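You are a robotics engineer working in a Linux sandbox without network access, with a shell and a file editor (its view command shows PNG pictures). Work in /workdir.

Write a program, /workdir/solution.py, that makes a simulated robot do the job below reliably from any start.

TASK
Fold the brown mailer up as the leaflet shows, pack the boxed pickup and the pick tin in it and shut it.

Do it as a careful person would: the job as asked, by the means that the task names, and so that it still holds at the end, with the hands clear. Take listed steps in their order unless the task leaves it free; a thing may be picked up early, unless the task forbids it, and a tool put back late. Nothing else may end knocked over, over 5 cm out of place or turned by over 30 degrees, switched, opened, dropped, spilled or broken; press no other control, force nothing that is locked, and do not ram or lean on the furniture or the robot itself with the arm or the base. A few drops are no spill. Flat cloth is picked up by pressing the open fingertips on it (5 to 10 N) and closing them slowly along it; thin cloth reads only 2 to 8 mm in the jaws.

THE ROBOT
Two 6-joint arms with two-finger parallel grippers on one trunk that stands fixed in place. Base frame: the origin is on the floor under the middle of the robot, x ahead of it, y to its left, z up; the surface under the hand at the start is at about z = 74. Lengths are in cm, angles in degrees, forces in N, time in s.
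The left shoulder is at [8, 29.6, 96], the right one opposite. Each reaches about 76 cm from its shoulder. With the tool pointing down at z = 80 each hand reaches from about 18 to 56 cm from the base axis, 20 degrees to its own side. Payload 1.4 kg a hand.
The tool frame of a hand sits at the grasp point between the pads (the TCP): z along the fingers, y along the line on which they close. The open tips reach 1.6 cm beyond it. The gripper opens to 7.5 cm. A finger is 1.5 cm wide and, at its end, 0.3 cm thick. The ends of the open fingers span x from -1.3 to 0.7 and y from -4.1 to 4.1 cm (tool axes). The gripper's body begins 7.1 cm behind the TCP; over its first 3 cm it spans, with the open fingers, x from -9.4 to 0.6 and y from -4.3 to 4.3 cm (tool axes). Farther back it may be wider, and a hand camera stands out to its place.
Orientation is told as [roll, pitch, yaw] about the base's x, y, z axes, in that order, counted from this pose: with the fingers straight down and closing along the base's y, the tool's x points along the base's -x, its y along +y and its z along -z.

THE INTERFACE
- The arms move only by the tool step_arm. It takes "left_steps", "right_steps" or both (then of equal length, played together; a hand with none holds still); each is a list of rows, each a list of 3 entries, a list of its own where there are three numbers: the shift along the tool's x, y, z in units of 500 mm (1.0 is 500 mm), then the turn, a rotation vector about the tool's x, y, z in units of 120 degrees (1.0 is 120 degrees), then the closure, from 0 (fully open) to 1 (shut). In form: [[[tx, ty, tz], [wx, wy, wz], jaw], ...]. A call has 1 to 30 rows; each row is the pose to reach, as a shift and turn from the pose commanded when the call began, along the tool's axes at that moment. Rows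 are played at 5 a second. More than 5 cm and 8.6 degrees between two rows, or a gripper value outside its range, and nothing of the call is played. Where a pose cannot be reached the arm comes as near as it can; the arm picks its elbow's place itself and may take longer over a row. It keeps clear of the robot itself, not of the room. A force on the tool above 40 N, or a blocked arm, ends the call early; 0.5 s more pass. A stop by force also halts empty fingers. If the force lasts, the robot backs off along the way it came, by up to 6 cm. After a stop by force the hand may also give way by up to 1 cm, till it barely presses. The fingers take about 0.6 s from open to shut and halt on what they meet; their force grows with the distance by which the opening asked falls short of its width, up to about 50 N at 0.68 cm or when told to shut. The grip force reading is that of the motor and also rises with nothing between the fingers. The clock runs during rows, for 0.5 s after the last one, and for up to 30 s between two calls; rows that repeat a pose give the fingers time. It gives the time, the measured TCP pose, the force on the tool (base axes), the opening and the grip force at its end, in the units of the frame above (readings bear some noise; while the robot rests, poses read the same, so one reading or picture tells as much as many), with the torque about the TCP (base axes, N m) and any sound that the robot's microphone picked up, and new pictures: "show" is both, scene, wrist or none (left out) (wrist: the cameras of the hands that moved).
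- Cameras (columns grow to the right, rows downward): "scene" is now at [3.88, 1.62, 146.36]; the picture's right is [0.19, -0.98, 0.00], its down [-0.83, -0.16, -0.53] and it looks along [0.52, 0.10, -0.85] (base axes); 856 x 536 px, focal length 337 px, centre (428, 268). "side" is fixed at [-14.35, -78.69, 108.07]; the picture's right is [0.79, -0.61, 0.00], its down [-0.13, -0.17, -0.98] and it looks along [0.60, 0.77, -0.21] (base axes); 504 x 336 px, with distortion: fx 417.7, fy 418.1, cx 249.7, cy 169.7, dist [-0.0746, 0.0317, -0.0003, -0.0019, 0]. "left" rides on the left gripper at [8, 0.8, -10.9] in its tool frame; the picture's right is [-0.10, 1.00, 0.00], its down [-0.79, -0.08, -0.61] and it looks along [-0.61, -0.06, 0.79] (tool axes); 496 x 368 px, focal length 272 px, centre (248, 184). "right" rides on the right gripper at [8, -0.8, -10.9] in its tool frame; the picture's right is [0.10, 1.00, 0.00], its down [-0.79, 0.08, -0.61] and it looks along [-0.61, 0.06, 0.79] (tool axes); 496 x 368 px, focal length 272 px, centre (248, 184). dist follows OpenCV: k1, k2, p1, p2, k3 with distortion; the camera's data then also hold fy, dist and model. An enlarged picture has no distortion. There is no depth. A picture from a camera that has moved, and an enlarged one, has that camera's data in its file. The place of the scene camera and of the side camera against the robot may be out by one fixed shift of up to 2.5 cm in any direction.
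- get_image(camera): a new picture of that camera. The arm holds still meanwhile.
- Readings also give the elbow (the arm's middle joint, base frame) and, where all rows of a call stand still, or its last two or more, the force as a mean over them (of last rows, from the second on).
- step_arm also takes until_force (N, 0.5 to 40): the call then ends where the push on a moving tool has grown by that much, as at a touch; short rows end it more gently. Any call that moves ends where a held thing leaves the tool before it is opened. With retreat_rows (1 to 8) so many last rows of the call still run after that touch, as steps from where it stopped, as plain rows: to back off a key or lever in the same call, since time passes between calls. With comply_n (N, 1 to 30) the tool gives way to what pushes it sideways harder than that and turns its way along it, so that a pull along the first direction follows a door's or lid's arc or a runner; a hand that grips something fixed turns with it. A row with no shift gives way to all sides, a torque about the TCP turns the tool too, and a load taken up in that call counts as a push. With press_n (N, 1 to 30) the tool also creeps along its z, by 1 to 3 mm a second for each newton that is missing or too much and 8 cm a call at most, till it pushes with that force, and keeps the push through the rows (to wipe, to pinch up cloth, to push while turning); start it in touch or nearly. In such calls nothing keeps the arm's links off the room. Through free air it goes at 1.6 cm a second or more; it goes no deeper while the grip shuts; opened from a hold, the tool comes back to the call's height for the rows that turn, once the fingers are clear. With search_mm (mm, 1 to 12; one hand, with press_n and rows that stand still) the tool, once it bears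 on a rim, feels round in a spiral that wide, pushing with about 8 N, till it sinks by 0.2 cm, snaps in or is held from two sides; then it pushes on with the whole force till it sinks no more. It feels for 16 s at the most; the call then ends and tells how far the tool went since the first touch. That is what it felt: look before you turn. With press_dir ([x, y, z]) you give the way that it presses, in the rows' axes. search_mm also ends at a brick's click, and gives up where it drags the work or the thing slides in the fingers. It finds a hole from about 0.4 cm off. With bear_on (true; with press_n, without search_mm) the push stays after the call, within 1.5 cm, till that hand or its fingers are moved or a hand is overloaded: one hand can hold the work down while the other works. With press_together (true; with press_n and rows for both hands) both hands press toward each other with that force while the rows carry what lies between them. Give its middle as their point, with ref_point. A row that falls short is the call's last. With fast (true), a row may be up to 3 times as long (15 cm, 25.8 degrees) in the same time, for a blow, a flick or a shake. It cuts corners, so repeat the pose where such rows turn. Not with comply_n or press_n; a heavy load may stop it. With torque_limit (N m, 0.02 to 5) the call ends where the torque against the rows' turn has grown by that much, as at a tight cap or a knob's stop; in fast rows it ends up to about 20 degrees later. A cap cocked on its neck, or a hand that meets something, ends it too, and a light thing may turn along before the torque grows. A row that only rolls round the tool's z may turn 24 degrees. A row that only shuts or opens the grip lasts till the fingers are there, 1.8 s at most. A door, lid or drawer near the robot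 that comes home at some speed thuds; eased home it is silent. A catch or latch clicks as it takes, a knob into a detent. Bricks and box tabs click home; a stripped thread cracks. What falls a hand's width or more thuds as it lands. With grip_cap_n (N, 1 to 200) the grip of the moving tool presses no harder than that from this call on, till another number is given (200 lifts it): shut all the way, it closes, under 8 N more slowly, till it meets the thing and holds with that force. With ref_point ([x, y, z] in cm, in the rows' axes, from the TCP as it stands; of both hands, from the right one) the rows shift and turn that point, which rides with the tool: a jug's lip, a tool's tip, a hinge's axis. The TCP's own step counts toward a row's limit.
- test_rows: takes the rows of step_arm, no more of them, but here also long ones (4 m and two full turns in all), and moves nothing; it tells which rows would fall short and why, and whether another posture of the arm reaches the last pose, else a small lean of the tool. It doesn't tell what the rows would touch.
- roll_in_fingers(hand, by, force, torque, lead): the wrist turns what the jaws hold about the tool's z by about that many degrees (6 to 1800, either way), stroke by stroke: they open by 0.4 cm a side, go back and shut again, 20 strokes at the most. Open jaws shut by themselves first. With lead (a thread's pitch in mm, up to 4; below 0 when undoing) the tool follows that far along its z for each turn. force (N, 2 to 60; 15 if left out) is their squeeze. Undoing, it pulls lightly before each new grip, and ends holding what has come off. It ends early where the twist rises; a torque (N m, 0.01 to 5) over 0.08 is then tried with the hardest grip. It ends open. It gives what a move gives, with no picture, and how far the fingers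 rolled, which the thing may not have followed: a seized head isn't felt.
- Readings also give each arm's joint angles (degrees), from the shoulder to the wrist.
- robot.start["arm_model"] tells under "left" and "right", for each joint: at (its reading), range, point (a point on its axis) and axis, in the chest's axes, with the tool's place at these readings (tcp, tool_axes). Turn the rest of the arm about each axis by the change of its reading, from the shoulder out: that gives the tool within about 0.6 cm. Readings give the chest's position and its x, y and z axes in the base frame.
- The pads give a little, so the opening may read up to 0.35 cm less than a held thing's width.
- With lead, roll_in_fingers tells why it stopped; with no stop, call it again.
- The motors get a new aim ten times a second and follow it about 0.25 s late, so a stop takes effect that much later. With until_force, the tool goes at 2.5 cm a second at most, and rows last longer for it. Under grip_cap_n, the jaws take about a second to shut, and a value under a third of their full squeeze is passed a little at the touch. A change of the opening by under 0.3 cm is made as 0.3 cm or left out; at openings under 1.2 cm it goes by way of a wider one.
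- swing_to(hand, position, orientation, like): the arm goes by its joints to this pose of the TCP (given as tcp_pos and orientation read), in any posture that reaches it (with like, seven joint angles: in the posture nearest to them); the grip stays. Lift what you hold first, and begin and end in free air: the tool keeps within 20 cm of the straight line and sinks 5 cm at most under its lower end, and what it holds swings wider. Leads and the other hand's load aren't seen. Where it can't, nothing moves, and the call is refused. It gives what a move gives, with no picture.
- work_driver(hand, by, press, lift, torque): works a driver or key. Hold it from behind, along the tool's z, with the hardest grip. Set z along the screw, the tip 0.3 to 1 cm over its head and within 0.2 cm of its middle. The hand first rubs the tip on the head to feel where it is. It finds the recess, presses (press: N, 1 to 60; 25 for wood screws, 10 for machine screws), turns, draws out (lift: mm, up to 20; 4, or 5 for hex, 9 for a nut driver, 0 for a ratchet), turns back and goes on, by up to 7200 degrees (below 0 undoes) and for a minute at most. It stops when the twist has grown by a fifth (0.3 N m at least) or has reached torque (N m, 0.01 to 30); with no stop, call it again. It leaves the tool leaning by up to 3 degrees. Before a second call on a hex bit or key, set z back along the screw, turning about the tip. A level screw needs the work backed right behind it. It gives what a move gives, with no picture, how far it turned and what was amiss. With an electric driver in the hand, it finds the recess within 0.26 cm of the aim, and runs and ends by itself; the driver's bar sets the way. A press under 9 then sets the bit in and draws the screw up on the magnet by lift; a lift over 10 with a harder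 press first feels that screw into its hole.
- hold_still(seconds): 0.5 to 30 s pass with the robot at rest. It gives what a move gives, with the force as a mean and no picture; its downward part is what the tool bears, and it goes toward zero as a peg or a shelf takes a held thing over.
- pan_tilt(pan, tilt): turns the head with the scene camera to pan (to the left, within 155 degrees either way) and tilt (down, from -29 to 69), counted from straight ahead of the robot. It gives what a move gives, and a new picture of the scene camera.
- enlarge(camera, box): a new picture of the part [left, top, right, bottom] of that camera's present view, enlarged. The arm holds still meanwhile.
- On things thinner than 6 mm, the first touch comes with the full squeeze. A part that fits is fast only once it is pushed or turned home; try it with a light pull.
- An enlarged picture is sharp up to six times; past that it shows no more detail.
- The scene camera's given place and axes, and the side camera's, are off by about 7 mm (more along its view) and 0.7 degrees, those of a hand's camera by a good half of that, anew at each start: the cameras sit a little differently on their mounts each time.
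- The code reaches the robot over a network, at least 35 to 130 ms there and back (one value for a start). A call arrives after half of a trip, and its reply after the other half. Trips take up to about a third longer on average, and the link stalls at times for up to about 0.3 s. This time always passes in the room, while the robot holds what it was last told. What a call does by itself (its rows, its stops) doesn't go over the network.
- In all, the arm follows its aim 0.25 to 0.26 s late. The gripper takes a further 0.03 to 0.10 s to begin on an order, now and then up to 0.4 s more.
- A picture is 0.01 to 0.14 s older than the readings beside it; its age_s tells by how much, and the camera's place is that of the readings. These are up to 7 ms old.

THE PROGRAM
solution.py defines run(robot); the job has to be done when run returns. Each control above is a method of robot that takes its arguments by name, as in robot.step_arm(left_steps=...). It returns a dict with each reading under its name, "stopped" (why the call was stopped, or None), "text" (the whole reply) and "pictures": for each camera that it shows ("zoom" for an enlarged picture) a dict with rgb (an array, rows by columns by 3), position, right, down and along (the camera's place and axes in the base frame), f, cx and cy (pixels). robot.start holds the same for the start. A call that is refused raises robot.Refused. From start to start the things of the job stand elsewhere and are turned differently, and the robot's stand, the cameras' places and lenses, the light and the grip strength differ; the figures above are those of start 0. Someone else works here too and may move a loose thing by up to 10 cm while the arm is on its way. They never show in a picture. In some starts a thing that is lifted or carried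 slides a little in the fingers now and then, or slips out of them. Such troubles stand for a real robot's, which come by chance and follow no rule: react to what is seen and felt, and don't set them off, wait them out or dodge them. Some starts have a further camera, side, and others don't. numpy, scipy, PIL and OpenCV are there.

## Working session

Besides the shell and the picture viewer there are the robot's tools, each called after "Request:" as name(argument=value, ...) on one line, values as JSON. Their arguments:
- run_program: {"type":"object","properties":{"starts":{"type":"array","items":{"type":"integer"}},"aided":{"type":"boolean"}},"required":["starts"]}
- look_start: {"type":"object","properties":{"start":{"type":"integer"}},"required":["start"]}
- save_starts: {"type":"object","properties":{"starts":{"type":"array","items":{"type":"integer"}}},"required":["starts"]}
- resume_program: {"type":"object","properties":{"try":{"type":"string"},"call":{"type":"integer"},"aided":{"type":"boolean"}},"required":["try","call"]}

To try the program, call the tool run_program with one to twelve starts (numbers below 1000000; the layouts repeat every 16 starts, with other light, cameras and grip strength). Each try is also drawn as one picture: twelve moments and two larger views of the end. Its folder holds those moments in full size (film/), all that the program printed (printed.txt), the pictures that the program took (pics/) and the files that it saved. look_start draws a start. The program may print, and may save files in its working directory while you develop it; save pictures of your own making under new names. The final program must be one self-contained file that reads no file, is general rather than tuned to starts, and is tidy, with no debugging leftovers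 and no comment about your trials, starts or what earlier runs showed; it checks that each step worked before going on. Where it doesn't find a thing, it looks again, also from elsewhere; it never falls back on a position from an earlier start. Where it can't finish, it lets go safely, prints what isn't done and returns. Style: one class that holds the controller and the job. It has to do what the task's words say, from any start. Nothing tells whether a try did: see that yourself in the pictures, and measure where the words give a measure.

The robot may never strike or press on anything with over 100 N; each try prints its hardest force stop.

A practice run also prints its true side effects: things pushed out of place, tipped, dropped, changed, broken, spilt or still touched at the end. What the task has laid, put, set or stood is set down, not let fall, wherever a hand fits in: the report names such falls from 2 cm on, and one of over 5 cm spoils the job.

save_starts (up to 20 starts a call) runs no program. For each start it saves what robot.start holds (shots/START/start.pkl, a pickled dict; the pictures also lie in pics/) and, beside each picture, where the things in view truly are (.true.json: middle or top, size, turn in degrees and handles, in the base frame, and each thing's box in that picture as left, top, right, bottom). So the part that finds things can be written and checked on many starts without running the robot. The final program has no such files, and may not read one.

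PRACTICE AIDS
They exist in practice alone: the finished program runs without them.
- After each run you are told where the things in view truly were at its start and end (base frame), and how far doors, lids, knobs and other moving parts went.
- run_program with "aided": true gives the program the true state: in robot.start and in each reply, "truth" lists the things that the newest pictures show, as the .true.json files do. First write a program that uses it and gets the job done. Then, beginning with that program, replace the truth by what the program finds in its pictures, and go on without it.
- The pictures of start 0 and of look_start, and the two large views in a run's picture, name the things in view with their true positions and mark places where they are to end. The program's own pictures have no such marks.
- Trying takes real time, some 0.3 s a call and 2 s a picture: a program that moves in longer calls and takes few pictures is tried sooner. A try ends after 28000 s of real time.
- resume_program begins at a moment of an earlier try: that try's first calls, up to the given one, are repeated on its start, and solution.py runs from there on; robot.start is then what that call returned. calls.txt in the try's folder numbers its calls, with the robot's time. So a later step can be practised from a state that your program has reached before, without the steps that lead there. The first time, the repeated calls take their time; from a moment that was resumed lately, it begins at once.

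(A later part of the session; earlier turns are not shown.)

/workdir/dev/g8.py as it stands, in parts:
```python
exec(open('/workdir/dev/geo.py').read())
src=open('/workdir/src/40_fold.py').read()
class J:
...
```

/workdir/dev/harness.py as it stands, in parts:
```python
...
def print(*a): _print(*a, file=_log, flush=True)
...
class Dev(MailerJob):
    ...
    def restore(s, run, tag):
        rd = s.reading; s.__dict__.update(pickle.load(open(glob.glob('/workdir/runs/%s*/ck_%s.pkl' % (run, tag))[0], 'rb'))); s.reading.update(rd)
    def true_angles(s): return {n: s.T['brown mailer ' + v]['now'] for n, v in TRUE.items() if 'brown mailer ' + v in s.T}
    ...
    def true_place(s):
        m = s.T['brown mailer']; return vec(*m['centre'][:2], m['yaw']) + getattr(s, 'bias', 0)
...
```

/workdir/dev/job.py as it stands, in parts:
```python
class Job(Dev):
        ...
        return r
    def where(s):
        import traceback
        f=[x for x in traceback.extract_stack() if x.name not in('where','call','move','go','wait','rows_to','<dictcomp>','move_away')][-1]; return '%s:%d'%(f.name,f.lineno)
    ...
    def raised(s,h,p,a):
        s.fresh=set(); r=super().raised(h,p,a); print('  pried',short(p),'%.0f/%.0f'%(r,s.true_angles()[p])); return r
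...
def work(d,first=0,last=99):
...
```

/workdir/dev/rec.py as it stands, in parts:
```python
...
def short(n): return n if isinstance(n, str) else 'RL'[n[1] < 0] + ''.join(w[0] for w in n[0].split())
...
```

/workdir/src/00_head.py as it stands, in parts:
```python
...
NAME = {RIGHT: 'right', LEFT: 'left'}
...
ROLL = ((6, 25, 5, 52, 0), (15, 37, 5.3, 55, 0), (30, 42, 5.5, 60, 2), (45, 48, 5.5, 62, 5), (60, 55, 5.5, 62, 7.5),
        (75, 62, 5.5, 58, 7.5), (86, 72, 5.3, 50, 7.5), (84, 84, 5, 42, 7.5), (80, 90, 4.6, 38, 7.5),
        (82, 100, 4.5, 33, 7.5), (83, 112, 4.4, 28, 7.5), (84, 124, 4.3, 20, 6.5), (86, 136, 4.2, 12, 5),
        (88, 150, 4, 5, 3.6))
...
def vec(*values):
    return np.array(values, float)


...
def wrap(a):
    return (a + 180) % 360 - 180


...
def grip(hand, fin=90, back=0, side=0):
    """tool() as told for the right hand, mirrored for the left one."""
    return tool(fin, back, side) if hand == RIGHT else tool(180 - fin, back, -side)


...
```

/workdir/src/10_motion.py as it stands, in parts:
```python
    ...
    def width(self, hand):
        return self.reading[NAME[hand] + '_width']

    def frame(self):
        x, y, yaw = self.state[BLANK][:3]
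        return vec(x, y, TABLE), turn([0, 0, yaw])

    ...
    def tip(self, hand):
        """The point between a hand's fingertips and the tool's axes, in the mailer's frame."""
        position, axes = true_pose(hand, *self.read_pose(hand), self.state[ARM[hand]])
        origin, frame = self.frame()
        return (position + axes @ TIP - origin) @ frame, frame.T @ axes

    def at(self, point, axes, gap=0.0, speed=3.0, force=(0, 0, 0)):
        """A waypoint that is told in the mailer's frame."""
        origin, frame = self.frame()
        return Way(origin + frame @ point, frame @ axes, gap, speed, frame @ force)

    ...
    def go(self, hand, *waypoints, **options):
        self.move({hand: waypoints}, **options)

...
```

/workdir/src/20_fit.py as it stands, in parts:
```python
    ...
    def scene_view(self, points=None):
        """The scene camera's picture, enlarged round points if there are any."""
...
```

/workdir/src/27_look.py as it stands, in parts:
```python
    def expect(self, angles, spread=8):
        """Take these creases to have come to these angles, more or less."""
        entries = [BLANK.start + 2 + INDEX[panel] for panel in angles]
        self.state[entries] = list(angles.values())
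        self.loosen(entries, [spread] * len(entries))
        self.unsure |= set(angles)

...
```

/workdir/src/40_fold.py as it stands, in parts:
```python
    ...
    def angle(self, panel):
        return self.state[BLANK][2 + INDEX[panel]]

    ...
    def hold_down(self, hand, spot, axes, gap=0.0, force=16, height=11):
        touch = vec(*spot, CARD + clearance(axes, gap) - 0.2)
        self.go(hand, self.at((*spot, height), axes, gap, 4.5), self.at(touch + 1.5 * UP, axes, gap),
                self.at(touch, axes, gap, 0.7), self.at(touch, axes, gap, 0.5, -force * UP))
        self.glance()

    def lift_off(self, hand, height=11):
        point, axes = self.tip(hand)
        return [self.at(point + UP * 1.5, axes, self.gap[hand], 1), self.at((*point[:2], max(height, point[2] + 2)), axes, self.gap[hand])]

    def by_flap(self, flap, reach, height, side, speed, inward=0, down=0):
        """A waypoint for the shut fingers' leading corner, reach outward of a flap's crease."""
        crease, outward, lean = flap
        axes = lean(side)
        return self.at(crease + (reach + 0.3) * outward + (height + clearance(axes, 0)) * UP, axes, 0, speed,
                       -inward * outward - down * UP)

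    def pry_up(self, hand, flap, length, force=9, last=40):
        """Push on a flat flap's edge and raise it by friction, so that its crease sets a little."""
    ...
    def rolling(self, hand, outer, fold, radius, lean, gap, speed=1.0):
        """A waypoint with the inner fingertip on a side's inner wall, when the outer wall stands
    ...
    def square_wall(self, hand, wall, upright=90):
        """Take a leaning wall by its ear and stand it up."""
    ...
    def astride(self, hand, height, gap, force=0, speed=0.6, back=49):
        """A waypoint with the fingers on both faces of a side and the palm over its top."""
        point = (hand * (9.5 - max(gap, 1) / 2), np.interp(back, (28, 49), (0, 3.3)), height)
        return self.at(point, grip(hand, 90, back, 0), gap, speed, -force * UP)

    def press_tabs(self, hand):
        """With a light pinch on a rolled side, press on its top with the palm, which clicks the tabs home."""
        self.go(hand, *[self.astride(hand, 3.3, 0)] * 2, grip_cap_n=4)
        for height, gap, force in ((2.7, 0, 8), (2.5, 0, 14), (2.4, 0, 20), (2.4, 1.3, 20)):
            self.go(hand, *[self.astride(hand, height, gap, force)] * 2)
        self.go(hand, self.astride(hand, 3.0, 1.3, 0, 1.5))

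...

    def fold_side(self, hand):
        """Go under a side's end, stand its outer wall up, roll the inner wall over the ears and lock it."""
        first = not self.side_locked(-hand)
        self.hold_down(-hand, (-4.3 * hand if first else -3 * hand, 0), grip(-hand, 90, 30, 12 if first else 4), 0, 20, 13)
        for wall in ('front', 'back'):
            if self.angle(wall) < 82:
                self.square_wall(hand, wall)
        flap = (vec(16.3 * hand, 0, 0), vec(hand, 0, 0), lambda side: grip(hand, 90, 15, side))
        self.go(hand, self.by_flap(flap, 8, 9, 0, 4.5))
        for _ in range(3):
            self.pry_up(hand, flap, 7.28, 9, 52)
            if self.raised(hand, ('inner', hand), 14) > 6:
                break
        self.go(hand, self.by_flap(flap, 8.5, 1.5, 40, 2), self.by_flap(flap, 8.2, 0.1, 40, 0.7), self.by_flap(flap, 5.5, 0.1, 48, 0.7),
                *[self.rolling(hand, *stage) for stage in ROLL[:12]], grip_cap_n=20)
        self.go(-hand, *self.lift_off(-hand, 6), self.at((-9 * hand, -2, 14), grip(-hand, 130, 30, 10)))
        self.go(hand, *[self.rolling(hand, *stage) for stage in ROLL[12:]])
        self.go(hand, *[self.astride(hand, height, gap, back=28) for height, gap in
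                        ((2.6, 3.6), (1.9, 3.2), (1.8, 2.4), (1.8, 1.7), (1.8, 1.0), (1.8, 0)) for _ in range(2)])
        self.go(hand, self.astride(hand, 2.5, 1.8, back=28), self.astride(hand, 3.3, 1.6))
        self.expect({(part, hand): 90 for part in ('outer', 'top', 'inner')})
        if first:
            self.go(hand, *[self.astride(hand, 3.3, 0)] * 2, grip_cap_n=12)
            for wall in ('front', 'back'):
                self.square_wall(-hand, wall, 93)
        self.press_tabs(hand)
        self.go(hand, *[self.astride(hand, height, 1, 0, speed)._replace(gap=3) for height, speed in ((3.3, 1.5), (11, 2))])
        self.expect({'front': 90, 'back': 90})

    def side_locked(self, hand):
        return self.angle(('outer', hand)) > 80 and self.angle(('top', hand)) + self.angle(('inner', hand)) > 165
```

View /tmp/a.png

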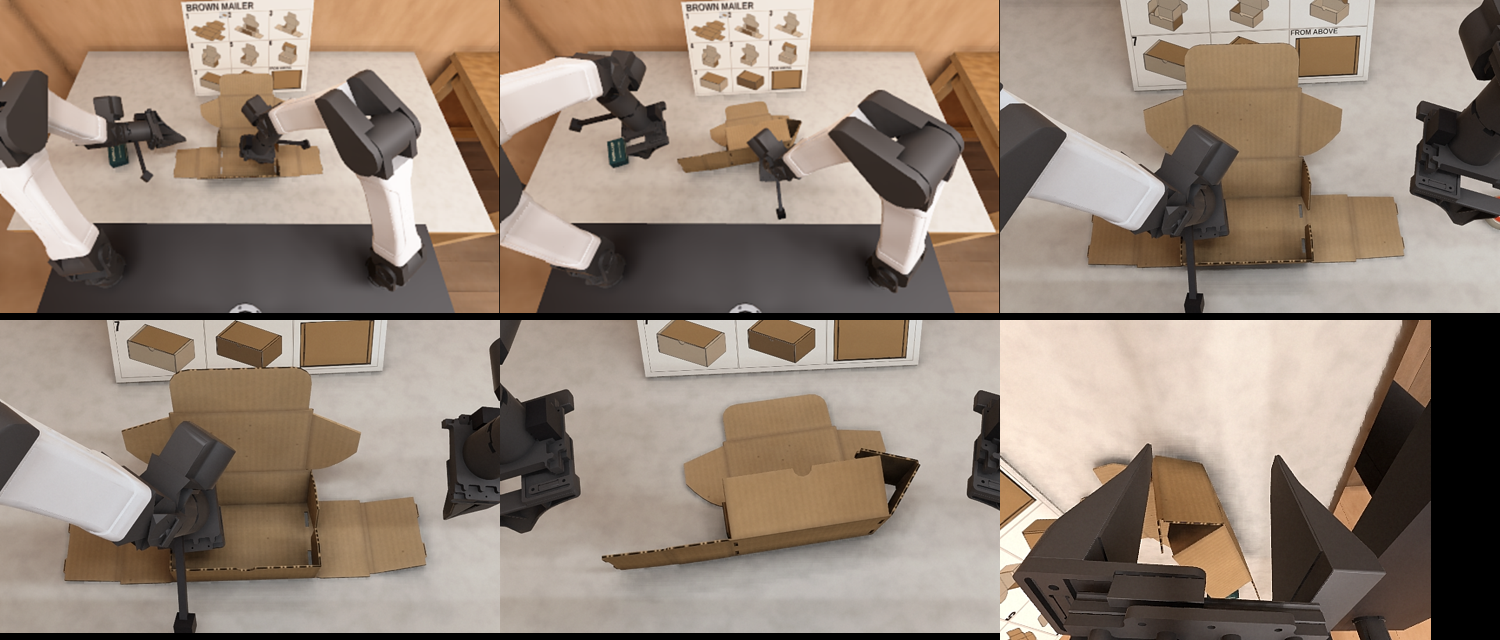

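```bash
cd /workdir
cat dev/sub.py; python3 - <<'E'
import sys; sys.path.insert(0,'dev')
from sub import sub
s=open('src/40_fold.py').read()
i=s.index("    def fold_side(self, hand):"); j=s.index("    def side_locked")
new='''    def fold_side(self, hand):
        """Go under a side's end, stand its outer wall up, roll the inner wall over the ears and lock it."""
        first = not self.side_locked(-hand)
        self.hold_down(-hand, (-4.3 * hand if first else -3 * hand, 0), grip(-hand, 90, 30, 12 if first else 4), 0, 20, 13)
        for wall in ('front', 'back'):
            if self.angle(wall) < 82:
                self.square_wall(hand, wall)
        flap = (vec(16.3 * hand, 0, 0), vec(hand, 0, 0), lambda side: grip(hand, 90, 15, side))
        self.go(hand, self.by_flap(flap, 8, 9, 0, 4.5))
        for _ in range(3):
            self.pry_up(hand, flap, 7.28, 9, 52)
            if self.raised(hand, ('inner', hand), 14) > 6:
                break
        self.go(hand, self.by_flap(flap, 8.5, 1.5, 40, 2), self.by_flap(flap, 8.2, 0.1, 40, 0.7), self.by_flap(flap, 5.5, 0.1, 48, 0.7),
                *[self.rolling(hand, *stage) for stage in ROLL[:12]], grip_cap_n=20)
        self.expect({(part, hand): 90 for part in ('outer', 'top', 'inner')})
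        if first:
            self.go(hand, *[self.rolling(hand, *stage) for stage in ROLL[12:]])
            self.go(hand, self.astride(hand, 3.8, 2.6, 0, 1.5), self.astride(hand, 3.3, 1.6))
            self.go(hand, *[self.astride(hand, 3.3, 0)] * 2, grip_cap_n=12)
            self.go(-hand, *self.lift_off(-hand, 9))
            for wall in ('front', 'back'):
                self.square_wall(-hand, wall, 93)
        else:
            self.go(-hand, *self.lift_off(-hand, 6), self.at((-9 * hand, -2, 14), grip(-hand, 130, 30, 10)))
            self.go(hand, *[self.rolling(hand, *stage) for stage in ROLL[12:]])
            self.go(hand, *[self.astride(hand, height, gap, back=28) for height, gap in
                            ((2.6, 3.6), (1.9, 3.2), (1.8, 2.4), (1.8, 1.7), (1.8, 1.0), (1.8, 0)) for _ in range(2)])
            self.go(hand, self.astride(hand, 2.5, 1.8, back=28), self.astride(hand, 3.3, 1.6))
        self.press_tabs(hand)
        self.go(hand, *[self.astride(hand, height, 1, 0, speed)._replace(gap=3) for height, speed in ((3.3, 1.5), (11, 2))])
        self.expect({'front': 90, 'back': 90})

'''
open('src/40_fold.py','w').write(s[:i]+new+s[j:])
s=open('dev/job.py').read()
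s=s.replace("    def where(s):","""    watch=(); watching=()
    def move(s,paths,**k):
        try: super().move(paths,**k)
        finally:
            w=s.where(2)
            if s.watch and w.split(':')[0] in s.watching:
                s.fresh=set(); s.scene_view(s.frame()[0]+vec([-12,-22,0],[22,22,0],[0,0,16])); a=s.true_angles(); m=s.T['brown mailer']; F=s.frame()[1]; h=list(paths)[0]
                o=s.true_place()-s.state[54:57]
                print('  ',s.calls,w,'RL'[h<0],s.tip(h)[0].round(1),'F',(vec(*s.reading[NAME[h]+'_wrist_force'])@F).round(),'w',s.width(h),' '.join('%s=%.0f'%(short(n),a[n]) for n in s.watch),
                      'off %.1f %.1f %.0f'%(*(vec(*o[:2],0)@F)[:2],wrap(o[2])) if max(abs(o[0]),abs(o[1]),abs(wrap(o[2]))/4)>.25 else '','tilt %.0f'%m['tilt'] if m['tilt']>1.5 else '')
    def where(s,*_):""")
open('dev/job.py','w').write(s)
E
cat > dev/r.py <<'E'
def run(robot):
    d=Job(robot); d.restore('069_start13','6'); d.give_up=1
    d.watch=[(n,h) for h in NAME for n in ('outer','top','inner')]+['front','back']; d.watching=('fold_side','press_tabs')
    work(d,6,7); d.watch=(); work(d,8)
E
dev/mk r
```

```text
def sub(f,a,b):
    f=f if '/' in f else __import__('glob').glob('/workdir/src/'+f+'*')[0]
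    s=open(f).read(); assert s.count(a)==1,(f,a,s.count(a)); open(f,'w').write(s.replace(a,b))
```

Request:
resume_program(try="069_start13", call=194, aided=true)

```text
start 13: the program ran to its end; ended at 523 s after 89 calls; force stops 1, the hardest at 47 N; side effects: none; picture: runs/070_start13/film.png
truly, at the start (base frame, cm): brown mailer middle [35.2, -3.3, 74.1], turned -79.0 degrees; boxed pickup middle [46.8, 24.4, 75.3], turned -12.0 degrees; brown mailer inside top [35.6, -3.2, 74.3], turned -79.0 degrees; pick tin middle [36.5, -35.6, 74.8], turned 139.0 degrees; brown mailer left outer wall middle [32.9, 9.3, 74.1], turned to -0.0 degrees (shut 90.0, open 0.0); brown mailer left wall top middle [32.2, 13.0, 74.1], turned to 0.0 degrees (shut 90.0, open 0.0); brown mailer left front ear middle [24.3, 6.4, 74.1], turned to -0.0 degrees (shut 90.0, open 0.0); brown mailer left inner wall middle [31.5, 16.6, 74.1], turned to 0.0 degrees (shut 90.0, open 0.0); brown mailer left back ear middle [41.9, 9.6, 74.1], turned to 0.0 degrees (shut 90.0, open 0.0); brown mailer front wall middle [26.3, -5.0, 74.1], turned to 0.0 degrees (shut 90.0, open 0.0); brown mailer back wall middle [44.2, -1.6, 74.1], turned to -0.0 degrees (shut 90.0, open 0.0); brown mailer right wall top middle [38.3, -19.6, 74.1], turned to 0.0 degrees (shut 90.0, open 0.0); brown mailer right inner wall middle [38.9, -23.3, 74.1], turned to 0.0 degrees (shut 90.0, open 0.0); brown mailer right front ear middle [28.5, -16.3, 74.1], turned to -0.0 degrees (shut 90.0, open 0.0); brown mailer right outer wall middle [37.6, -15.9, 74.1], turned to -0.0 degrees (shut 90.0, open 0.0); brown mailer left lid wing middle [51.0, 10.6, 74.1], turned to 0.0 degrees (shut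 90.0, open 0.0)
truly, at the end (base frame, cm): brown mailer middle [33.6, -4.2, 74.1], turned -82.0 degrees; boxed pickup middle [32.3, 22.0, 75.5], turned 9.0 degrees; brown mailer inside top [34.0, -4.1, 74.3], turned -82.0 degrees; pick tin middle [33.9, -7.8, 75.1], turned 151.0 degrees; brown mailer left inner wall middle [30.8, 15.9, 74.2], turned to -0.1 degrees (shut 90.0, open 0.0); brown mailer left wall top middle [31.4, 12.2, 74.2], turned to -0.1 degrees (shut 90.0, open 0.0); brown mailer left outer wall middle [31.9, 8.5, 74.2], turned to 0.1 degrees (shut 90.0, open 0.0); brown mailer left back ear middle [36.1, 5.5, 77.9], turned to 84.4 degrees (shut 90.0, open 0.0); brown mailer left front ear middle [28.6, 4.2, 77.9], turned to 89.7 degrees (shut 90.0, open 0.0); brown mailer left lid wing middle [39.8, 7.5, 86.4], turned to -0.3 degrees (shut 90.0, open 0.0); brown mailer back wall middle [39.9, -3.3, 77.6], turned to 79.3 degrees (shut 90.0, open 0.0); brown mailer front wall middle [27.3, -5.1, 77.5], turned to 78.2 degrees (shut 90.0, open 0.0); brown mailer lid middle [41.3, -3.1, 86.4], turned to 2.8 degrees (shut 90.0, open 0.0); brown mailer tuck flap middle [42.4, -3.0, 94.9], turned to 0.0 degrees (shut 90.0, open 0.0); brown mailer right back ear middle [38.7, -12.8, 77.9], turned to 83.7 degrees (shut 90.0, open 0.0); brown mailer right front ear middle [31.1, -14.1, 77.9], turned to 78.1 degrees (shut 90.0, open 0.0)
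truly, parts that move: brown mailer left outer wall turns from 90 (shut) to 0 (open) degrees: -0 at the start, -0 to 3 on the way, 0.1 at the end; brown mailer left wall top turns from 90 (shut) to 0 (open) degrees: 0 at the start, -0.4 to 1 on the way, -0.1 at the end; brown mailer left front ear turns from 90 (shut) to 0 (open) degrees: -0 at the start, -0 to 154.1 on the way, 89.7 at the end; brown mailer left inner wall turns from 90 (shut) to 0 (open) degrees: 0 at the start, -0.1 to 1 on the way, -0.1 at the end; brown mailer left back ear turns from 90 (shut) to 0 (open) degrees: 0 at the start, -6.9 to 144.6 on the way, 84.4 at the end; brown mailer front wall turns from 90 (shut) to 0 (open) degrees: 0 at the start, 0 to 132.1 on the way, 78.2 at the end; brown mailer back wall turns from 90 (shut) to 0 (open) degrees: -0 at the start, -0.1 to 93.4 on the way, 79.3 at the end; brown mailer right wall top turns from 90 (shut) to 0 (open) degrees: 0 at the start, 0 to 69.1 on the way, 34 at the end
```

```bash
cd /workdir; dev/l
```

```text
== runs/070_start13
   206 fold_side:1120 R [24.6  0.   9.2] F [ 1. -4.  0.] w 1.73 Ro=0 Rt=0 Ri=0 Lo=0 Lt=0 Li=0 front=78 back=81  
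  pried Ri 15/13
   214 fold_side:1125 R [ 7.9 -0.2  4.9] F [ 0. -2.  2.] w 6.62 Ro=88 Rt=69 Ri=42 Lo=0 Lt=0 Li=0 front=78 back=80  
   216 fold_side:1129 R [7.6 0.  4.2] F [0. 0. 2.] w 4.58 Ro=88 Rt=66 Ri=68 Lo=0 Lt=0 Li=0 front=78 back=80  
   218 fold_side:1130 R [8.6 3.  3.2] F [ 3. -7.  7.] w 1.79 Ro=90 Rt=56 Ri=111 Lo=0 Lt=0 Li=0 front=79 back=80 off -0.1 0.0 2 
   220 fold_side:1131 R [8.6 3.1 3.2] F [-2. -5.  6.] w 1.73 Ro=90 Rt=56 Ri=112 Lo=0 Lt=0 Li=0 front=79 back=80 off -0.1 0.0 2 
   222 fold_side:1132 L [-4.9 -0.6  8.9] F [ 1. -0. -1.] w 0.0 Ro=90 Rt=56 Ri=121 Lo=0 Lt=0 Li=0 front=80 back=80 off -0.2 0.3 2 
   232 press_tabs:1033 R [8.9 3.3 3.2] F [-0. -1.  1.] w 0.83 Ro=90 Rt=60 Ri=120 Lo=0 Lt=0 Li=0 front=81 back=81 off -0.1 0.3 2 
   234 press_tabs:1035 R [8.9 3.4 3. ] F [ 1. -7. 18.] w 0.86 Ro=90 Rt=60 Ri=120 Lo=0 Lt=0 Li=0 front=81 back=81 off -0.2 0.6 1 
   236 press_tabs:1035 R [9.1 3.3 2.6] F [  1. -10.  25.] w 0.86 Ro=90 Rt=60 Ri=119 Lo=0 Lt=0 Li=0 front=81 back=81 off -0.2 0.7 1 
   238 press_tabs:1035 R [9.3 3.1 2.2] F [  2. -10.  30.] w 0.86 Ro=90 Rt=61 Ri=119 Lo=0 Lt=0 Li=0 front=81 back=81 off -0.2 0.7 1 
  STOP 239 press_tabs:1035 stopped in row 2 (right hand): the force on the tool passed its limit 
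   240 press_tabs:1035 R [8.8 3.8 2.8] F [0. 0. 6.] w 1.28 Ro=90 Rt=59 Ri=117 Lo=0 Lt=0 Li=0 front=81 back=81 off -0.2 1.1 1 
  upset stopped in row 2 (right hand): the force on the tool passed its limit at 47 N (the readings are from after the stop); the commanded pose is now the measured one w 1.28 3.46
fold_sideR 248 (33.5 -4.2 -83)    front=77 back=80 Rfe=92/87! Rbe=88/84! Ro=52 Rt=36 Ri=84/72!
NOT DONE the right side is not locked
  upset the right side is not locked w 7.49 7.46
packR 268 (33.6 -4.2 -82)  fit [0.7 0.3 0.5]  Rfe=91/78! Rbe=88/84! Ro=52/39! Ri=83/71!
  SHORT 277 pack:1230 left hand ou(row 10: the arm would meet the robot's body; short by 1.4 cm and 1.0 degrees)
  upset a pose is out of reach w 7.3 4.99
  SHORT 279 withdraw:1327 left hand ou(row 3: the arm would meet the robot's body; short by 1.3 cm and 0.0 degrees)
  SHORT 280 park:815 left hand ou(row 1: the arm would meet the robot's body; short by 2.5 cm and 0.0 degrees)
  SHORT 281 park:815 left hand ou(row 1: the arm would meet the robot's body; short by 1.0 cm and 8.0 degrees)
NOT DONE a pose is out of reach
  upset a pose is out of reach w 7.3 7.49
IK 281 right slack -16 [-24.   2.  41. 159.   1. -18.]
  SHORT 282 withdraw:1327 right hand o(row 4: joint 4 at its end (1 is at the shoulder); short by 0.4 cm and 0.0 degrees)
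  SHORT 283 withdraw:1327 left hand ou(row 3: the arm would meet the robot's body; short by 1.3 cm and 0.0 degrees)
```

```bash
cd /workdir; for r in 053 054 056; do cat runs/${r}_*/log.txt | cut -c1-175 | sed 's/Rw=[0-9]*//; s/lid=[0-9]*//'; done; cat dev/geo.py | head -40
```

```text
pinch      t=381 [37.8, 0.4, 74.1] -86.0 0 front=80 back=81  Rfe=90 Rbe?=89  Ro=90 Rt=64 Ri=112 Lfe=90 Lbe=86 Lw=-1
     right tip [9.03 2.96 3.3 ] lag [ 0.03 -0.05  0.  ] rot [-0.4 -0.1 -0.1] F [-1.1 -2.1  3.1] w 1.15
front      t=392 [38.0, 0.5, 74.2] -86.0 0 front=91 back=82  Rfe=90 Rbe?=89  Ro=90 Rt=62 Ri=118 Lfe=90 Lbe=86 Lw=-1
     right tip [9.   2.99 3.31] lag [-0.   -0.01  0.01] rot [-0.1 -0.1 -0. ] F [ 1.  -1.2  0. ] w 0.9
back       t=401 [37.9, 0.5, 74.2] -86.0 0 front=91 back=90 -3 tuck=-1 Rfe=90 Rbe?=89  Ro=90 Rt=62 Ri=118 Lfe=90 Lbe=86 Lw=-1
     right tip [8.98 3.03 3.31] lag [-0.02  0.03  0.01] rot [-0.1 -0.3  0.4] F [-0.  -0.5 -0.2] w 0.9
CKPT clamped call 211 t=404
cap4       t=406 [38.1, 0.5, 74.2] -86.0 0 front=91 back=90 -3 tuck=-1 Rfe=90 Rbe?=89  Ro=90 Rt=61 Ri=118 Lfe=90 Lbe=86 Lw=-1
     right tip [9.02 3.07 3.31] lag [0.02 0.06 0.02] rot [-0.2 -0.1  0.1] F [ 0.5 -0.2  0.2] w 0.9
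z2.7       t=408 [38.1, 0.5, 74.1] -87.0 0 front=91 back=90 -3 tuck=-1 Rfe=90 Rbe?=89  Ro=90 Rt=63 Ri=117 Lfe=90 Lbe=86 Lw=-1
     right tip [8.97 2.91 2.67] lag [-0.85  1.83  1.56] rot [ 4.9  1.9 -0.7] F [ 1.7 -1.8 11.6] w 0.9
z2.5       t=409 [38.0, 0.5, 74.2] -86.0 0 front=90 back=90 -3 tuck=-1 Rfe=90 Rbe?=89  Ro=90 Rt=78 Ri=102 Lfe=90 Lbe=86 Lw=-1
     right tip [9.23 2.85 2.36] lag [-1.25  3.27  2.53] rot [ 8.3  3.2 -1.4] F [-0.9 -0.8 22.1] w 0.93
SOUND 218 ['heard: click, click']
z2.4       t=411 [38.0, 0.5, 74.2] -86.0 0 front=90 back=90 -3 tuck=-1 Rfe=90 Rbe?=89  Ro=90 Rt=80 Ri=100 Lfe=90 Lbe=86 Lw=-1
     right tip [9.51 2.46 1.77] lag [-1.66  4.43  3.03] rot [11.1  3.7 -2. ] F [ 0.2 -3.4 24.9] w 0.93
gap1.3     t=412 [38.0, 0.5, 74.3] -86.0 1 front=90 back=90 -3 tuck?=-1 Rfe=90 Rbe=90  Ro=90 Rt=91 Ri=89 Lfe=90 Lbe=86 Lw=-1 Lo=-1
     right tip [9.18 2.44 1.82] lag [-1.84  4.39  3.08] rot [10.7  4.2 -1.7] F [-0.2 -0.1 25.1] w 1.34
cap25      t=414 [37.9, 0.6, 74.2] -86.0 0 front=90 back=90 -3 tuck?=-1 Rfe=90 Rbe=90  Ro=90 Rt=92 Ri=89 Lfe=90 Lbe=86 Lw=-1
     right tip [9.26 2.38 1.83] lag [-1.91  4.34  3.1 ] rot [10.7  4.3 -1.6] F [-0.5  3.  25.1] w 0.9
open       t=418 [37.9, 0.5, 74.1] -86.0 0 front=90 back=90 -3 tuck?=-1 Rfe=90 Rbe=90  Ro=90 Rt=90 Ri=89 Lfe=90 Lbe=86 Lw=-1
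     right tip [7.96 3.05 3.3 ] lag [-0.04  0.05 -0.2 ] rot [-0.1 -0.1  0.2] F [ 0.4  0.4 -2.2] w 2.98
SOUND 216 ['heard: click, click']
False
pressed    t=415 [37.8, 0.4, 74.1] -85.0 0 front=91 back=90 -3 tuck=-1 Rfe=90 Rbe?=89  Ro=90 Rt=89 Ri=90 Lfe=90 Lbe=86 Lw=-1
     right tip [8.82 3.17 2.85] lag [-0.03 -0.14 -0.15] rot [-0.4  0.1 -0. ] F [-1.   2.5 -2.9] w 1.34
    fit ['0.92', '0.92', '0.92']
side1      t=420 [37.8, 0.5, 74.1] -85.0 0 front?=91 back?=90 -3 tuck=-1 Rfe=90 Rbe=90  Ro=90 Rt=89 Ri=90 Lfe=90 Lbe=86 Lw=-1
CKPT side1 call 224 t=420
hold       t=426 [37.8, 0.5, 74.1] -85.0 0 front=91 back=90 -3 tuck?=-1 Rfe=90 Rbe=90  Ro=90 Rt=89 Ri=90 Lfe=90 Lbe=86 Lw?=-1
pried      t=438 [37.8, 0.5, 74.1] -85.0 0 front=91 back=90 -2 tuck?=-1 Rfe=90 Rbe=90 Rw?=9 Ro=90 Rt=89 Ri=90 Lfe=90 Lbe=86 Lw?=-1 Lt=2 Li=14
curled     t=450 [37.8, 0.4, 74.1] -85.0 0 front=91 back=88 lid?=-2 tuck?=-1 Rfe=90 Rbe=90 Rw?=9 Ro=90 Rt?=89 Ri=90 Lfe=89 Lbe=89 Lw=-1 Lo=88 Lt=92 Li=48
     left tip [-7.93  4.62  4.59] lag [0.78 1.34 1.26] rot [ 3.4 -2.7  0.7] F [-2.2 -0.1  3.7] w 3.2
pinch      t=451 [37.8, 0.4, 74.1] -85.0 0 front=91 back=88 lid?=-2 tuck?=-1 Rfe=90 Rbe=90 Rw?=9 Ro=90 Rt?=89 Ri=90 Lfe=90 Lbe=90 Lw=-1 Lo=90 Lt=98 Li=63
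     left tip [-8.54  4.43  4.33] lag [0.46 1.15 1.01] rot [ 3.2 -1.8  1. ] F [1.5 2.2 2.8] w 1.89
False
pressed    t=461 [37.6, 0.5, 74.1] -84.0 0 front=91 back=88 lid?=-2 tuck?=-1 Rfe=90 Rbe=90 Rw?=9 Ro=90 Rt=89 Ri=90 Lfe=90 Lbe=89 Lw?=-1 Lo=89 Lt=97 Li=65
     left tip [-8.44  3.55  3.08] lag [0.41 0.26 0.07] rot [ 0.5 -1.9  0.4] F [ 1.7  3.7 -7.4] w 2.3
    fit ['0.89', '0.90', '0.59']
side2      t=470 [37.4, 0.4, 74.1] -84.0 0 front?=91 back?=88 lid?=-2 tuck?=-1 Rfe=90 Rbe=90  Ro=90 Rt=89 Ri=90 Lfe=90 Lbe=86 Lw=-1 Lo=50 Lt=57 Li=36
CKPT side2 call 251 t=470
{'name': 'pick tin', 'centre': [36.5, -35.6, 74.8], 'size': [5.4, 5.4, 1.7], 'yaw': 139.0, 'tilt': 0, 'foot_top_z': [74.0, 75.7]}
w 5.22
     right tip [35.86 -5.5   0.57] lag [ 0.08 -0.09  0.02] rot [-0.   0.1 -0. ] F [-1.1  1.2  0.8] w 5.22
     right tip [35.74 -5.56  9.44] lag [-0.04 -0.15 -0.11] rot [-0.1  0.1  0.1] F [-0.9  0.8 -2.9] w 5.22
over       t=480 [37.4, 0.4, 74.1] -84.0 0 front=91 back=88 -2 tuck=-1 Rfe=90 Rbe=90  Ro=90 Rt=89 Ri=90 Lfe=90 Lbe?=86 Lw?=-1 Lo?=50 Lt?=57 Li=36
     right tip [ 3.11 -2.09  9.66] lag [-0.09 -0.09  0.11] rot [-0.1  0.2  0.2] F [ 1.9 -2.8  0.2] w 5.22
down       t=482 [37.3, 0.3, 74.1] -84.0 0 front=90 back=88 -2 tuck?=-1 Rfe=90 Rbe=90  Ro=90 Rt=89 Ri=90 Lfe=90 Lbe=86 Lw?=-1 Lo=50 Lt?=57 Li?=36
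     right tip [ 3.05 -1.41  1.  ] lag [-0.15  0.09  0.14] rot [ 0.   0.2 -0.3] F [ 0.2 -0.3  1.9] w 5.22
    fit ['0.89', '0.90', '0.61']
pick tin   t=488 [37.3, 0.3, 74.1] -84.0 0 front?=90 back?=88 lid?=-2 tuck?=-1 Rfe=90 Rbe=90  Ro=90 Rt=89 Ri=90 Lfe=90 Lbe=86 Lw=-1 Lo=50 Lt=57 Li=36
{'name': 'pick tin', 'centre': [36.7, -2.7, 75.1], 'size': [5.4, 5.4, 1.7], 'yaw': 144.0, 'tilt': 0, 'foot_top_z': [74.3, 76.0]}
{'name': 'boxed pickup', 'centre': [40.0, 43.9, 75.3], 'size': [9.0, 5.0, 2.7], 'yaw': -11.0, 'tilt': 0, 'foot_top_z': [74.0, 76.7]}
w 4.99
     left tip [-42.93   6.37   1.36] lag [ 0.03 -0.    0.16] rot [-0.1  0.2  0.1] F [-0.1 -0.3 -0.8] w 4.99
     left tip [-42.86   6.28  10.04] lag [ 0.1  -0.09 -0.15] rot [-0.6 -0.   0. ] F [-0.9 -0.5 -4.3] w 4.99
over       t=499 [35.4, -11.1, 74.1] -93.0 0 front=90 back=88 -2 tuck=-1 Rfe?=90 Rbe?=90  Ro?=90 Rt=89 Ri?=90 Lfe=90 Lbe=86 Lo=50 Lt=57 Li=36
     left tip [-3.38 -0.71 10.07] lag [-0.18 -0.22 -0.13] rot [-0.7 -0.1 -0.3] F [-3.2 -2.8 -1.6] w 4.99
down       t=501 [36.1, -15.6, 74.2] -90.0 0 front=90 back=88 -2 tuck?=-1 Rfe=90 Rbe?=90  Ro?=90 Rt=89 Ri?=90 Lfe=90 Lbe=85 Lt=68 Li=42
     left tip [-3.49 -0.32  1.75] lag [-0.3  -0.33  0.26] rot [-0.7  0.5 -0. ] F [-1.2 -0.8  7.7] w 4.99
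    fit ['0.76', '0.75', '0.63']
boxed pickup t=506 [36.1, -15.8, 74.1] -90.0 0 front=90 back=88 -2 tuck=-1 Rfe=90 Rbe=90  Ro=90 Rt=89 Ri=90 Lfe=90 Lbe=85 Lo?=16 Lt?=57 Li?=36
{'name': 'boxed pickup', 'centre': [37.6, 4.1, 75.3], 'size': [9.0, 5.0, 2.7], 'yaw': 7.0, 'tilt': 0, 'foot_top_z': [74.0, 76.7]}
CKPT packed call 275 t=506
rolled     t=448 [37.8, 0.5, 74.1] -85.0 0 front=91 back=90 lid?=-2 tuck?=-1 Rfe?=90 Rbe=90 Rw?=9 Ro=90 Rt=89 Ri=90 Lfe=90 Lbe=89 Lw=-1 Lo=87 Lt=68 Li=44
     left tip [-8.09 -0.24  4.96] lag [0.54 0.27 0.46] rot [ 0.6 -1.8  0. ] F [-1.7 -2.1  2.3] w 6.62
free       t=451 [37.8, 0.4, 74.1] -85.0 0 front=91 back=90 lid?=-2 tuck?=-1 Rfe?=90 Rbe?=90  Ro=90 Rt=89 Ri=90 Lfe=90 Lbe=89 Lw=-1 Lo=86 Lt=69 Li=43
     left tip [-8.13 -0.25  4.96] lag [0.5  0.26 0.46] rot [ 0.4 -1.6  0.1] F [-1.7 -1.8  2.2] w 6.62
CKPT free call 235 t=451
curled     t=453 [37.8, 0.8, 74.1] -85.0 0 front=91 back=90 lid?=-2 tuck?=-1 Rfe?=90 Rbe?=90  Ro=90 Rt=89 Ri=90 Lfe=90 Lbe=89 Lw=-1 Lo=86 Lt=72 Li=60
     left tip [-7.7  -0.05  4.23] lag [0.68 0.46 0.38] rot [ 1.1 -1.9 -0.2] F [-1.4 -0.3  3.1] w 4.86
z2.6 g3.6  t=454 [37.9, 0.5, 74.1] -85.0 0 front=91 back=90 lid?=-2 tuck?=-1 Rfe?=90 Rbe?=90  Ro=90 Rt=89 Ri=90 Lfe=90 Lbe=90 Lw=-1 Lo=90 Lt=92 Li=59
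     left tip [-7.65  0.11  2.73] lag [0.05 0.11 0.12] rot [ 0.3 -0.2 -0.2] F [-2.1 -2.3  1.7] w 3.46
z1.9 g3.2  t=456 [37.8, 0.3, 74.1] -85.0 0 front=91 back=90 lid?=-2 tuck?=-1 Rfe?=90 Rbe?=90  Ro=90 Rt=89 Ri=90 Lfe=90 Lbe=90 Lw=-1 Lo=89 Lt=98 Li=60
     left tip [-7.76  0.19  2.09] lag [0.15 0.19 0.19] rot [ 0.5 -0.3  0.1] F [-0.8  0.6  3.8] w 3.07
z1.8 g2.4  t=458 [37.8, 0.3, 74.1] -85.0 0 front=91 back=90 lid?=-2 tuck?=-1 Rfe?=90 Rbe?=90  Ro=90 Rt=89 Ri=90 Lfe=90 Lbe=90 Lw=-1 Lo=90 Lt=92 Li=71
     left tip [-8.08  0.26  1.88] lag [0.22 0.27 0.08] rot [ 0.4 -0.4  0.4] F [-0.1  0.2  0.9] w 2.5
z1.8 g1.7  t=459 [37.8, 0.2, 74.2] -86.0 0 front=91 back=90 lid?=-2 tuck?=-1 Rfe?=90 Rbe?=90  Ro=90 Rt=89 Ri=90 Lfe=90 Lbe=90 Lw=-1 Lo=89 Lt=83 Li=84
     left tip [-8.17  0.2   1.89] lag [0.49 0.21 0.07] rot [ 0.5 -1.4  0.4] F [-1.6 -0.4  1.7] w 2.11
z1.8 g1.0  t=460 [37.9, 0.1, 74.1] -86.0 0 front=91 back=90 lid?=-2 tuck?=-1 Rfe?=90 Rbe?=90  Ro=90 Rt=89 Ri=90 Lfe=90 Lbe=90 Lw=-1 Lo=90 Lt=73 Li=100
     left tip [-8.44  0.3   1.96] lag [0.57 0.31 0.15] rot [ 0.5 -1.6  0.6] F [1.8 1.5 0.1] w 1.54
0
pinch      t=461 [37.9, 0.1, 74.2] -85.0 1 front=91 back=90 lid?=-2 tuck?=-1 Rfe?=90 Rbe?=90  Ro=90 Rt=89 Ri=90 Lfe=90 Lbe=90 Lw=-1 Lo=90 Lt=71 Li=109
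     left tip [-8.6   0.2   1.92] lag [0.41 0.21 0.11] rot [ 0.6 -1.   0.1] F [0.7 0.8 0.9] w 0.9
0
SOUND 253 ['heard: click, click']
True
pressed    t=469 [38.1, 0.3, 74.2] -85.0 1 front=91 back=90 lid?=-2 tuck?=-1 Rfe?=90 Rbe?=90  Ro=90 Rt=89 Ri=90 Lfe=90 Lbe=90 Lw=-1 Lo=90 Lt=80 Li=100
     left tip [-8.97  3.74  3.14] lag [0.03 0.44 0.13] rot [ 0.9 -0.3  0.2] F [2.2 0.1 0.2] w 0.9
    fit ['0.88', '0.89', '0.84']
side2      t=474 [37.8, 0.2, 74.1] -85.0 0 front?=91 back?=90 lid?=-2 tuck=-1 Rfe?=90 Rbe=90  Ro=90 Rt=89 Ri=90 Lfe=90 Lbe=90 Lw=-1 Lo=90 Lt=80 Li=99
CKPT side2 call 260 t=474
exec(open('/workdir/src/00_head.py').read())
from scipy.spatial import cKDTree
np.set_printoptions(precision=1, suppress=True, linewidth=170)
def short(n): return n if isinstance(n, str) else 'RL'[n[1] < 0] + ''.join(w[0] for w in n[0].split())
def hand_points(hand, gap):
    """tool-frame points (from the TIP) with radii and part names"""
    P=[]
    for h in np.arange(0,8.8,.5):
        lo=np.interp(h,(0,1,3,5,6.5,8.7),(-.5,-1.4,-3.5,-6.5,-10,-9.4)); t=np.interp(h,(0,7.5),(.3,2.3))
        for x in np.linspace(lo,.7,int((.7-lo)/.6)+2):
            for s in (1,-1):
                for y in (gap/2,min(gap/2+t,4.3)): P.append((x-.1,s*y,-h,0,0 if h<1.6 else 1))
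    for h in (8.7,9.7,10.7,11.7):
        for x in np.linspace(-9.4,.6,11):
            for y in np.linspace(-4.3,4.3,9): P.append((x,y,-h,0,2))
    for h in np.arange(13,19,1.5): P.append((-4.34,0,-h,3.6,3))
    for s in np.linspace(0,1,6): P.append((-1+9*s,-.8*hand*s,-15+2.5*s,.6,4))
    P.append((8,-.8*hand,-12.5,2.1,4))
    return np.array(P)
PART=['tip','finger','body','wrist','camera','arm']
def world(hand, place, point, axes, gap):
    o,F=vec(place[0],place[1],TABLE),turn([0,0,place[2]]); tip=o+F@point; A=F@axes
    H=hand_points(hand,gap); pts=tip+H[:,:3]@A.T; q,slack=joints_of(hand,tip-A@TIP,A)
    d=vec(cos(q[0]),sin(q[0]),0); L=lambda a:d*sin(a)+UP*cos(a)
    e=shoulder(hand)+2*d+UPPER_ARM*L(q[1]); w=e+FOREARM*L(q[2]); w2=w+WRIST_LINK*L(q[3])
    arm=np.vstack([np.linspace(e,w,9),np.linspace(w,w2,3),[w2+k*L(q[3]-90) for k in (3,6)]])
    return np.vstack([pts,arm]),np.r_[H[:,3],[3.6]*14],np.r_[H[:,4],[5]*14].astype(int),q,slack
def blank_of(place, angles):
    b=np.r_[place,np.zeros(len(PANELS)-1)]
    for n,a in angles.items(): b[2+INDEX[n]]=a
    return b
def place_of(panel, angles):
    t,s=shape_of(blank_of((0,0,0),angles)); return t[INDEX[panel]],s[INDEX[panel]]-TABLE*UP
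def riding(panel,point,axes,angles):
    t,s=place_of(panel,angles); return t@point+s,t@axes
def panel_dist(i,shape,pts):
    l=(pts-shape[1][i])@shape[0][i]; c=OUTLINE[i][:,:2]; a=np.roll(c,-1,0)-c
    rel=l[:,None,:2]-c; cr=a[:,0]*rel[...,1]-a[:,1]*rel[...,0]; ins=(cr>0).all(1)|(cr<0).all(1)
    t=np.clip((rel*a).sum(2)/(a*a).sum(1),0,1); dd=np.linalg.norm(rel-t[...,None]*a,axis=2).min(1)
    return np.hypot(np.where(ins,0,dd),l[:,2])-.15
```

```bash
cd /workdir; grep -n -A18 "def square_wall" runs/053_start13/solution.py; grep -n -A8 "def astride" runs/056_start13/solution.py;  cat runs/05[12]_start13/log.txt | cut -c1-175 | sed 's/Rw=[0-9]*//; s/lid=[0-9]*//'
```

```text
693:    def square_wall(self, hand, wall, upright=90):
694-        """Take a leaning wall by its ear and stand it up."""
695-        ear, toward = (wall + ' ear', hand), 1 if wall == 'back' else -1
696-
697-        def on_ear(angle, gap, above=0.0, speed=1.0):
698-            point, _ = self.riding(ear, vec(12 * hand, 9.8 * toward, 0), np.eye(3), {wall: angle, ear: 88})
699-            axes = grip(hand, 90, angle - 40 if wall == 'back' else 20, 0)
700-            return self.at(point + above * UP, axes, gap, speed)
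701-
702-        first = self.angle(wall)
703-        self.go(hand, on_ear(first, 3.5, 7, 4), on_ear(first, 3.5, 0, 1.5))
704-        self.go(hand, on_ear(first, 0), on_ear(first, 0), grip_cap_n=12)
705-        self.go(hand, *[on_ear(angle, 0, 0, 0.6) for angle in np.linspace(first, upright, 4)[1:]])
706-        self.go(hand, on_ear(upright, 3.5), on_ear(upright, 3.5), on_ear(upright - 8, 3.5, 7, 2))
707-
708-
709-import pickle, glob, time
710-np.set_printoptions(precision=2, suppress=True, linewidth=170)
711-_log = open('log.txt', 'w'); _print = print
715:    def astride(self, hand, height, gap, force=0, speed=0.6, back=49):
716-        """A waypoint with the fingers on both faces of a side and the palm over its top."""
717-        point = (hand * (9.5 - max(gap, 1) / 2), np.interp(back, (28, 49), (0, 3.3)), height)
718-        return self.at(point, grip(hand, 90, back, 0), gap, speed, -force * UP)
719-
720-    def curl_side(self, hand):
721-        """Go under a side's raised end, stand its outer wall up and roll the inner wall over the ears."""
722-        flap = (vec(16.3 * hand, 0, 0), vec(hand, 0, 0), lambda side: grip(hand, 90, 15, side))
723-        under = [self.by_flap(flap, 8.5, 1.5, 40, 2), self.by_flap(flap, 8.2, 0.1, 40, 0.7), self.by_flap(flap, 5.5, 0.1, 48, 0.7)]
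turned     t=379 [37.8, 0.4, 74.1] -86.0 0 front=80 back=81  Rfe=91 Rbe?=89  Ro=90 Rt=66 Ri=92 Lfe=90 Lbe=86 Lw=-1
     right tip [8.32 2.63 3.56] lag [ 0.13 -0.38 -0.22] rot [-1.  -0.1 -0. ] F [ 2.5 -3.5  1.5] w 2.62
1.6        t=380 [37.9, 0.4, 74.1] -86.0 0 front=80 back=81  Rfe=90 Rbe?=89  Ro=90 Rt=66 Ri=106 Lfe=90 Lbe=86 Lw=-1
     right tip [8.81 2.87 3.32] lag [ 0.11 -0.13  0.03] rot [-0.3 -0.5 -0.3] F [ 1.7 -2.1  5.7] w 1.6
STOP 201 stopped in row 1 (right hand): the held thing left the tool; the commanded pose is now the
z2.7       t=382 [37.9, 0.4, 74.1] -86.0 0 front=81 back=81  Rfe=90 Rbe?=89  Ro=90 Rt=64 Ri=109 Lfe=90 Lbe=86 Lw=-1
     right tip [8.8  2.85 2.69] lag [-0.3   0.79  0.81] rot [ 2.1  0.9 -0.6] F [-0.2  1.   4.5] w 1.54
z2.2       t=383 [37.9, 0.4, 74.1] -86.0 0 front=81 back=81  Rfe=92 Rbe?=89  Ro=90 Rt=64 Ri=108 Lfe=90 Lbe=86 Lw=-1
     right tip [8.83 2.98 2.56] lag [-0.27  0.92  1.19] rot [ 2.7  0.  -0.6] F [  5. -13.  28.] w 1.6
z1.7       t=384 [37.9, 0.4, 74.1] -86.0 0 front=81 back=82  Rfe=92 Rbe?=89  Ro=90 Rt=67 Ri=105 Lfe=90 Lbe=86 Lw=-1
     right tip [8.98 2.89 2.19] lag [-0.11  0.83  1.31] rot [ 2.6 -0.5 -0.5] F [  3.4 -15.1  34. ] w 1.6
STOP 208 stopped in row 1 (right hand): the force on the tool passed its limit at 50 N (the reading
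abort      t=385 [38.2, 0.4, 74.1] -85.0 0 front=81 back=82  Rfe=92 Rbe?=89  Ro=91 Rt=69 Ri=104 Lfe=90 Lbe=86 Lw=-1
     right tip [8.86 3.56 2.93] lag [-0.25  1.55  2.03] rot [ 4.9 -0.7 -0.5] F [ 2.4 -3.7  8.7] w 1.57
     left tip [-4.17  0.32  0.48] lag [3.29 4.04 2.41] rot [ 9.2 -7.4  1.4] F [-0.1  0.3  2.1] w 0.0
pinch      t=380 [37.9, 0.4, 74.1] -86.0 0 front=80 back=81  Rfe=90 Rbe?=89  Ro=90 Rt=65 Ri=111 Lfe=90 Lbe=86 Lw=-1
     right tip [8.98 2.96 3.3 ] lag [-0.02 -0.04  0.01] rot [-0.2 -0.  -0.1] F [0.1 0.8 1.9] w 1.18
z2.7       t=382 [37.9, 0.4, 74.1] -86.0 0 front=81 back=82  Rfe=90 Rbe?=89  Ro=90 Rt=63 Ri=117 Lfe=90 Lbe=86 Lw=-1
     right tip [9.11 2.95 2.81] lag [-0.71  1.87  1.7 ] rot [ 5.1  1.7 -0.6] F [ 1.8 -2.5 11.7] w 0.9
z2.5       t=384 [37.9, 0.4, 74.1] -86.0 0 front=81 back=82  Rfe=90 Rbe?=89  Ro=90 Rt=65 Ri=115 Lfe=90 Lbe=86 Lw=-1
     right tip [9.13 2.69 2.39] lag [-1.34  3.12  2.57] rot [ 8.3  2.7 -1. ] F [ 1.9 -3.6 25.4] w 0.9
z2.4       t=385 [37.9, 0.4, 74.1] -86.0 0 front=82 back=82  Rfe=90 Rbe?=89  Ro=90 Rt=66 Ri=114 Lfe=90 Lbe=86 Lw=-1
     right tip [9.47 2.5  1.89] lag [-1.69  4.47  3.16] rot [11.3  3.5 -1.6] F [ 2.9 -7.6 30.7] w 0.9
z2.3       t=387 [37.9, 0.4, 74.1] -86.0 0 front=82 back=82  Rfe=90 Rbe?=89  Ro=90 Rt=68 Ri=112 Lfe=90 Lbe=86 Lw=-1
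     right tip [9.61 2.24 1.68] lag [-2.28  5.81  3.92] rot [14.5  4.6 -2. ] F [ 0.3 -1.9 36. ] w 0.9
cap25      t=388 [37.9, 0.4, 74.1] -86.0 0 front=82 back=82  Rfe=90 Rbe?=89  Ro=90 Rt=69 Ri=111 Lfe=90 Lbe=86 Lw=-1
     right tip [9.62 2.25 1.66] lag [-2.27  5.82  3.9 ] rot [14.5  4.6 -2. ] F [ 2.1 -2.7 36.7] w 0.9
open       t=393 [37.9, 0.4, 74.1] -86.0 0 front=82 back=82  Rfe=89 Rbe?=89  Ro=89 Rt=58 Ri=98 Lfe=90 Lbe=86 Lw=-1
     right tip [8.13 3.15 3.38] lag [ 0.13  0.15 -0.12] rot [ 0.1 -0.3  0. ] F [ 0.1 -1.2 -1.6] w 2.98
```

```bash
cd /workdir; cat > dev/r.py <<'E'
def run(robot):
    d=Job(robot); d.restore('069_start13','6'); d.give_up=1
    d.watch=[(n,1) for n in ('outer','top','inner')]+['front','back',('front ear',-1),('back ear',-1)]; d.watching=('press_tabs','square_wall')
    work(d,6,6)
E
dev/mk r
```

```text
(no output)
```

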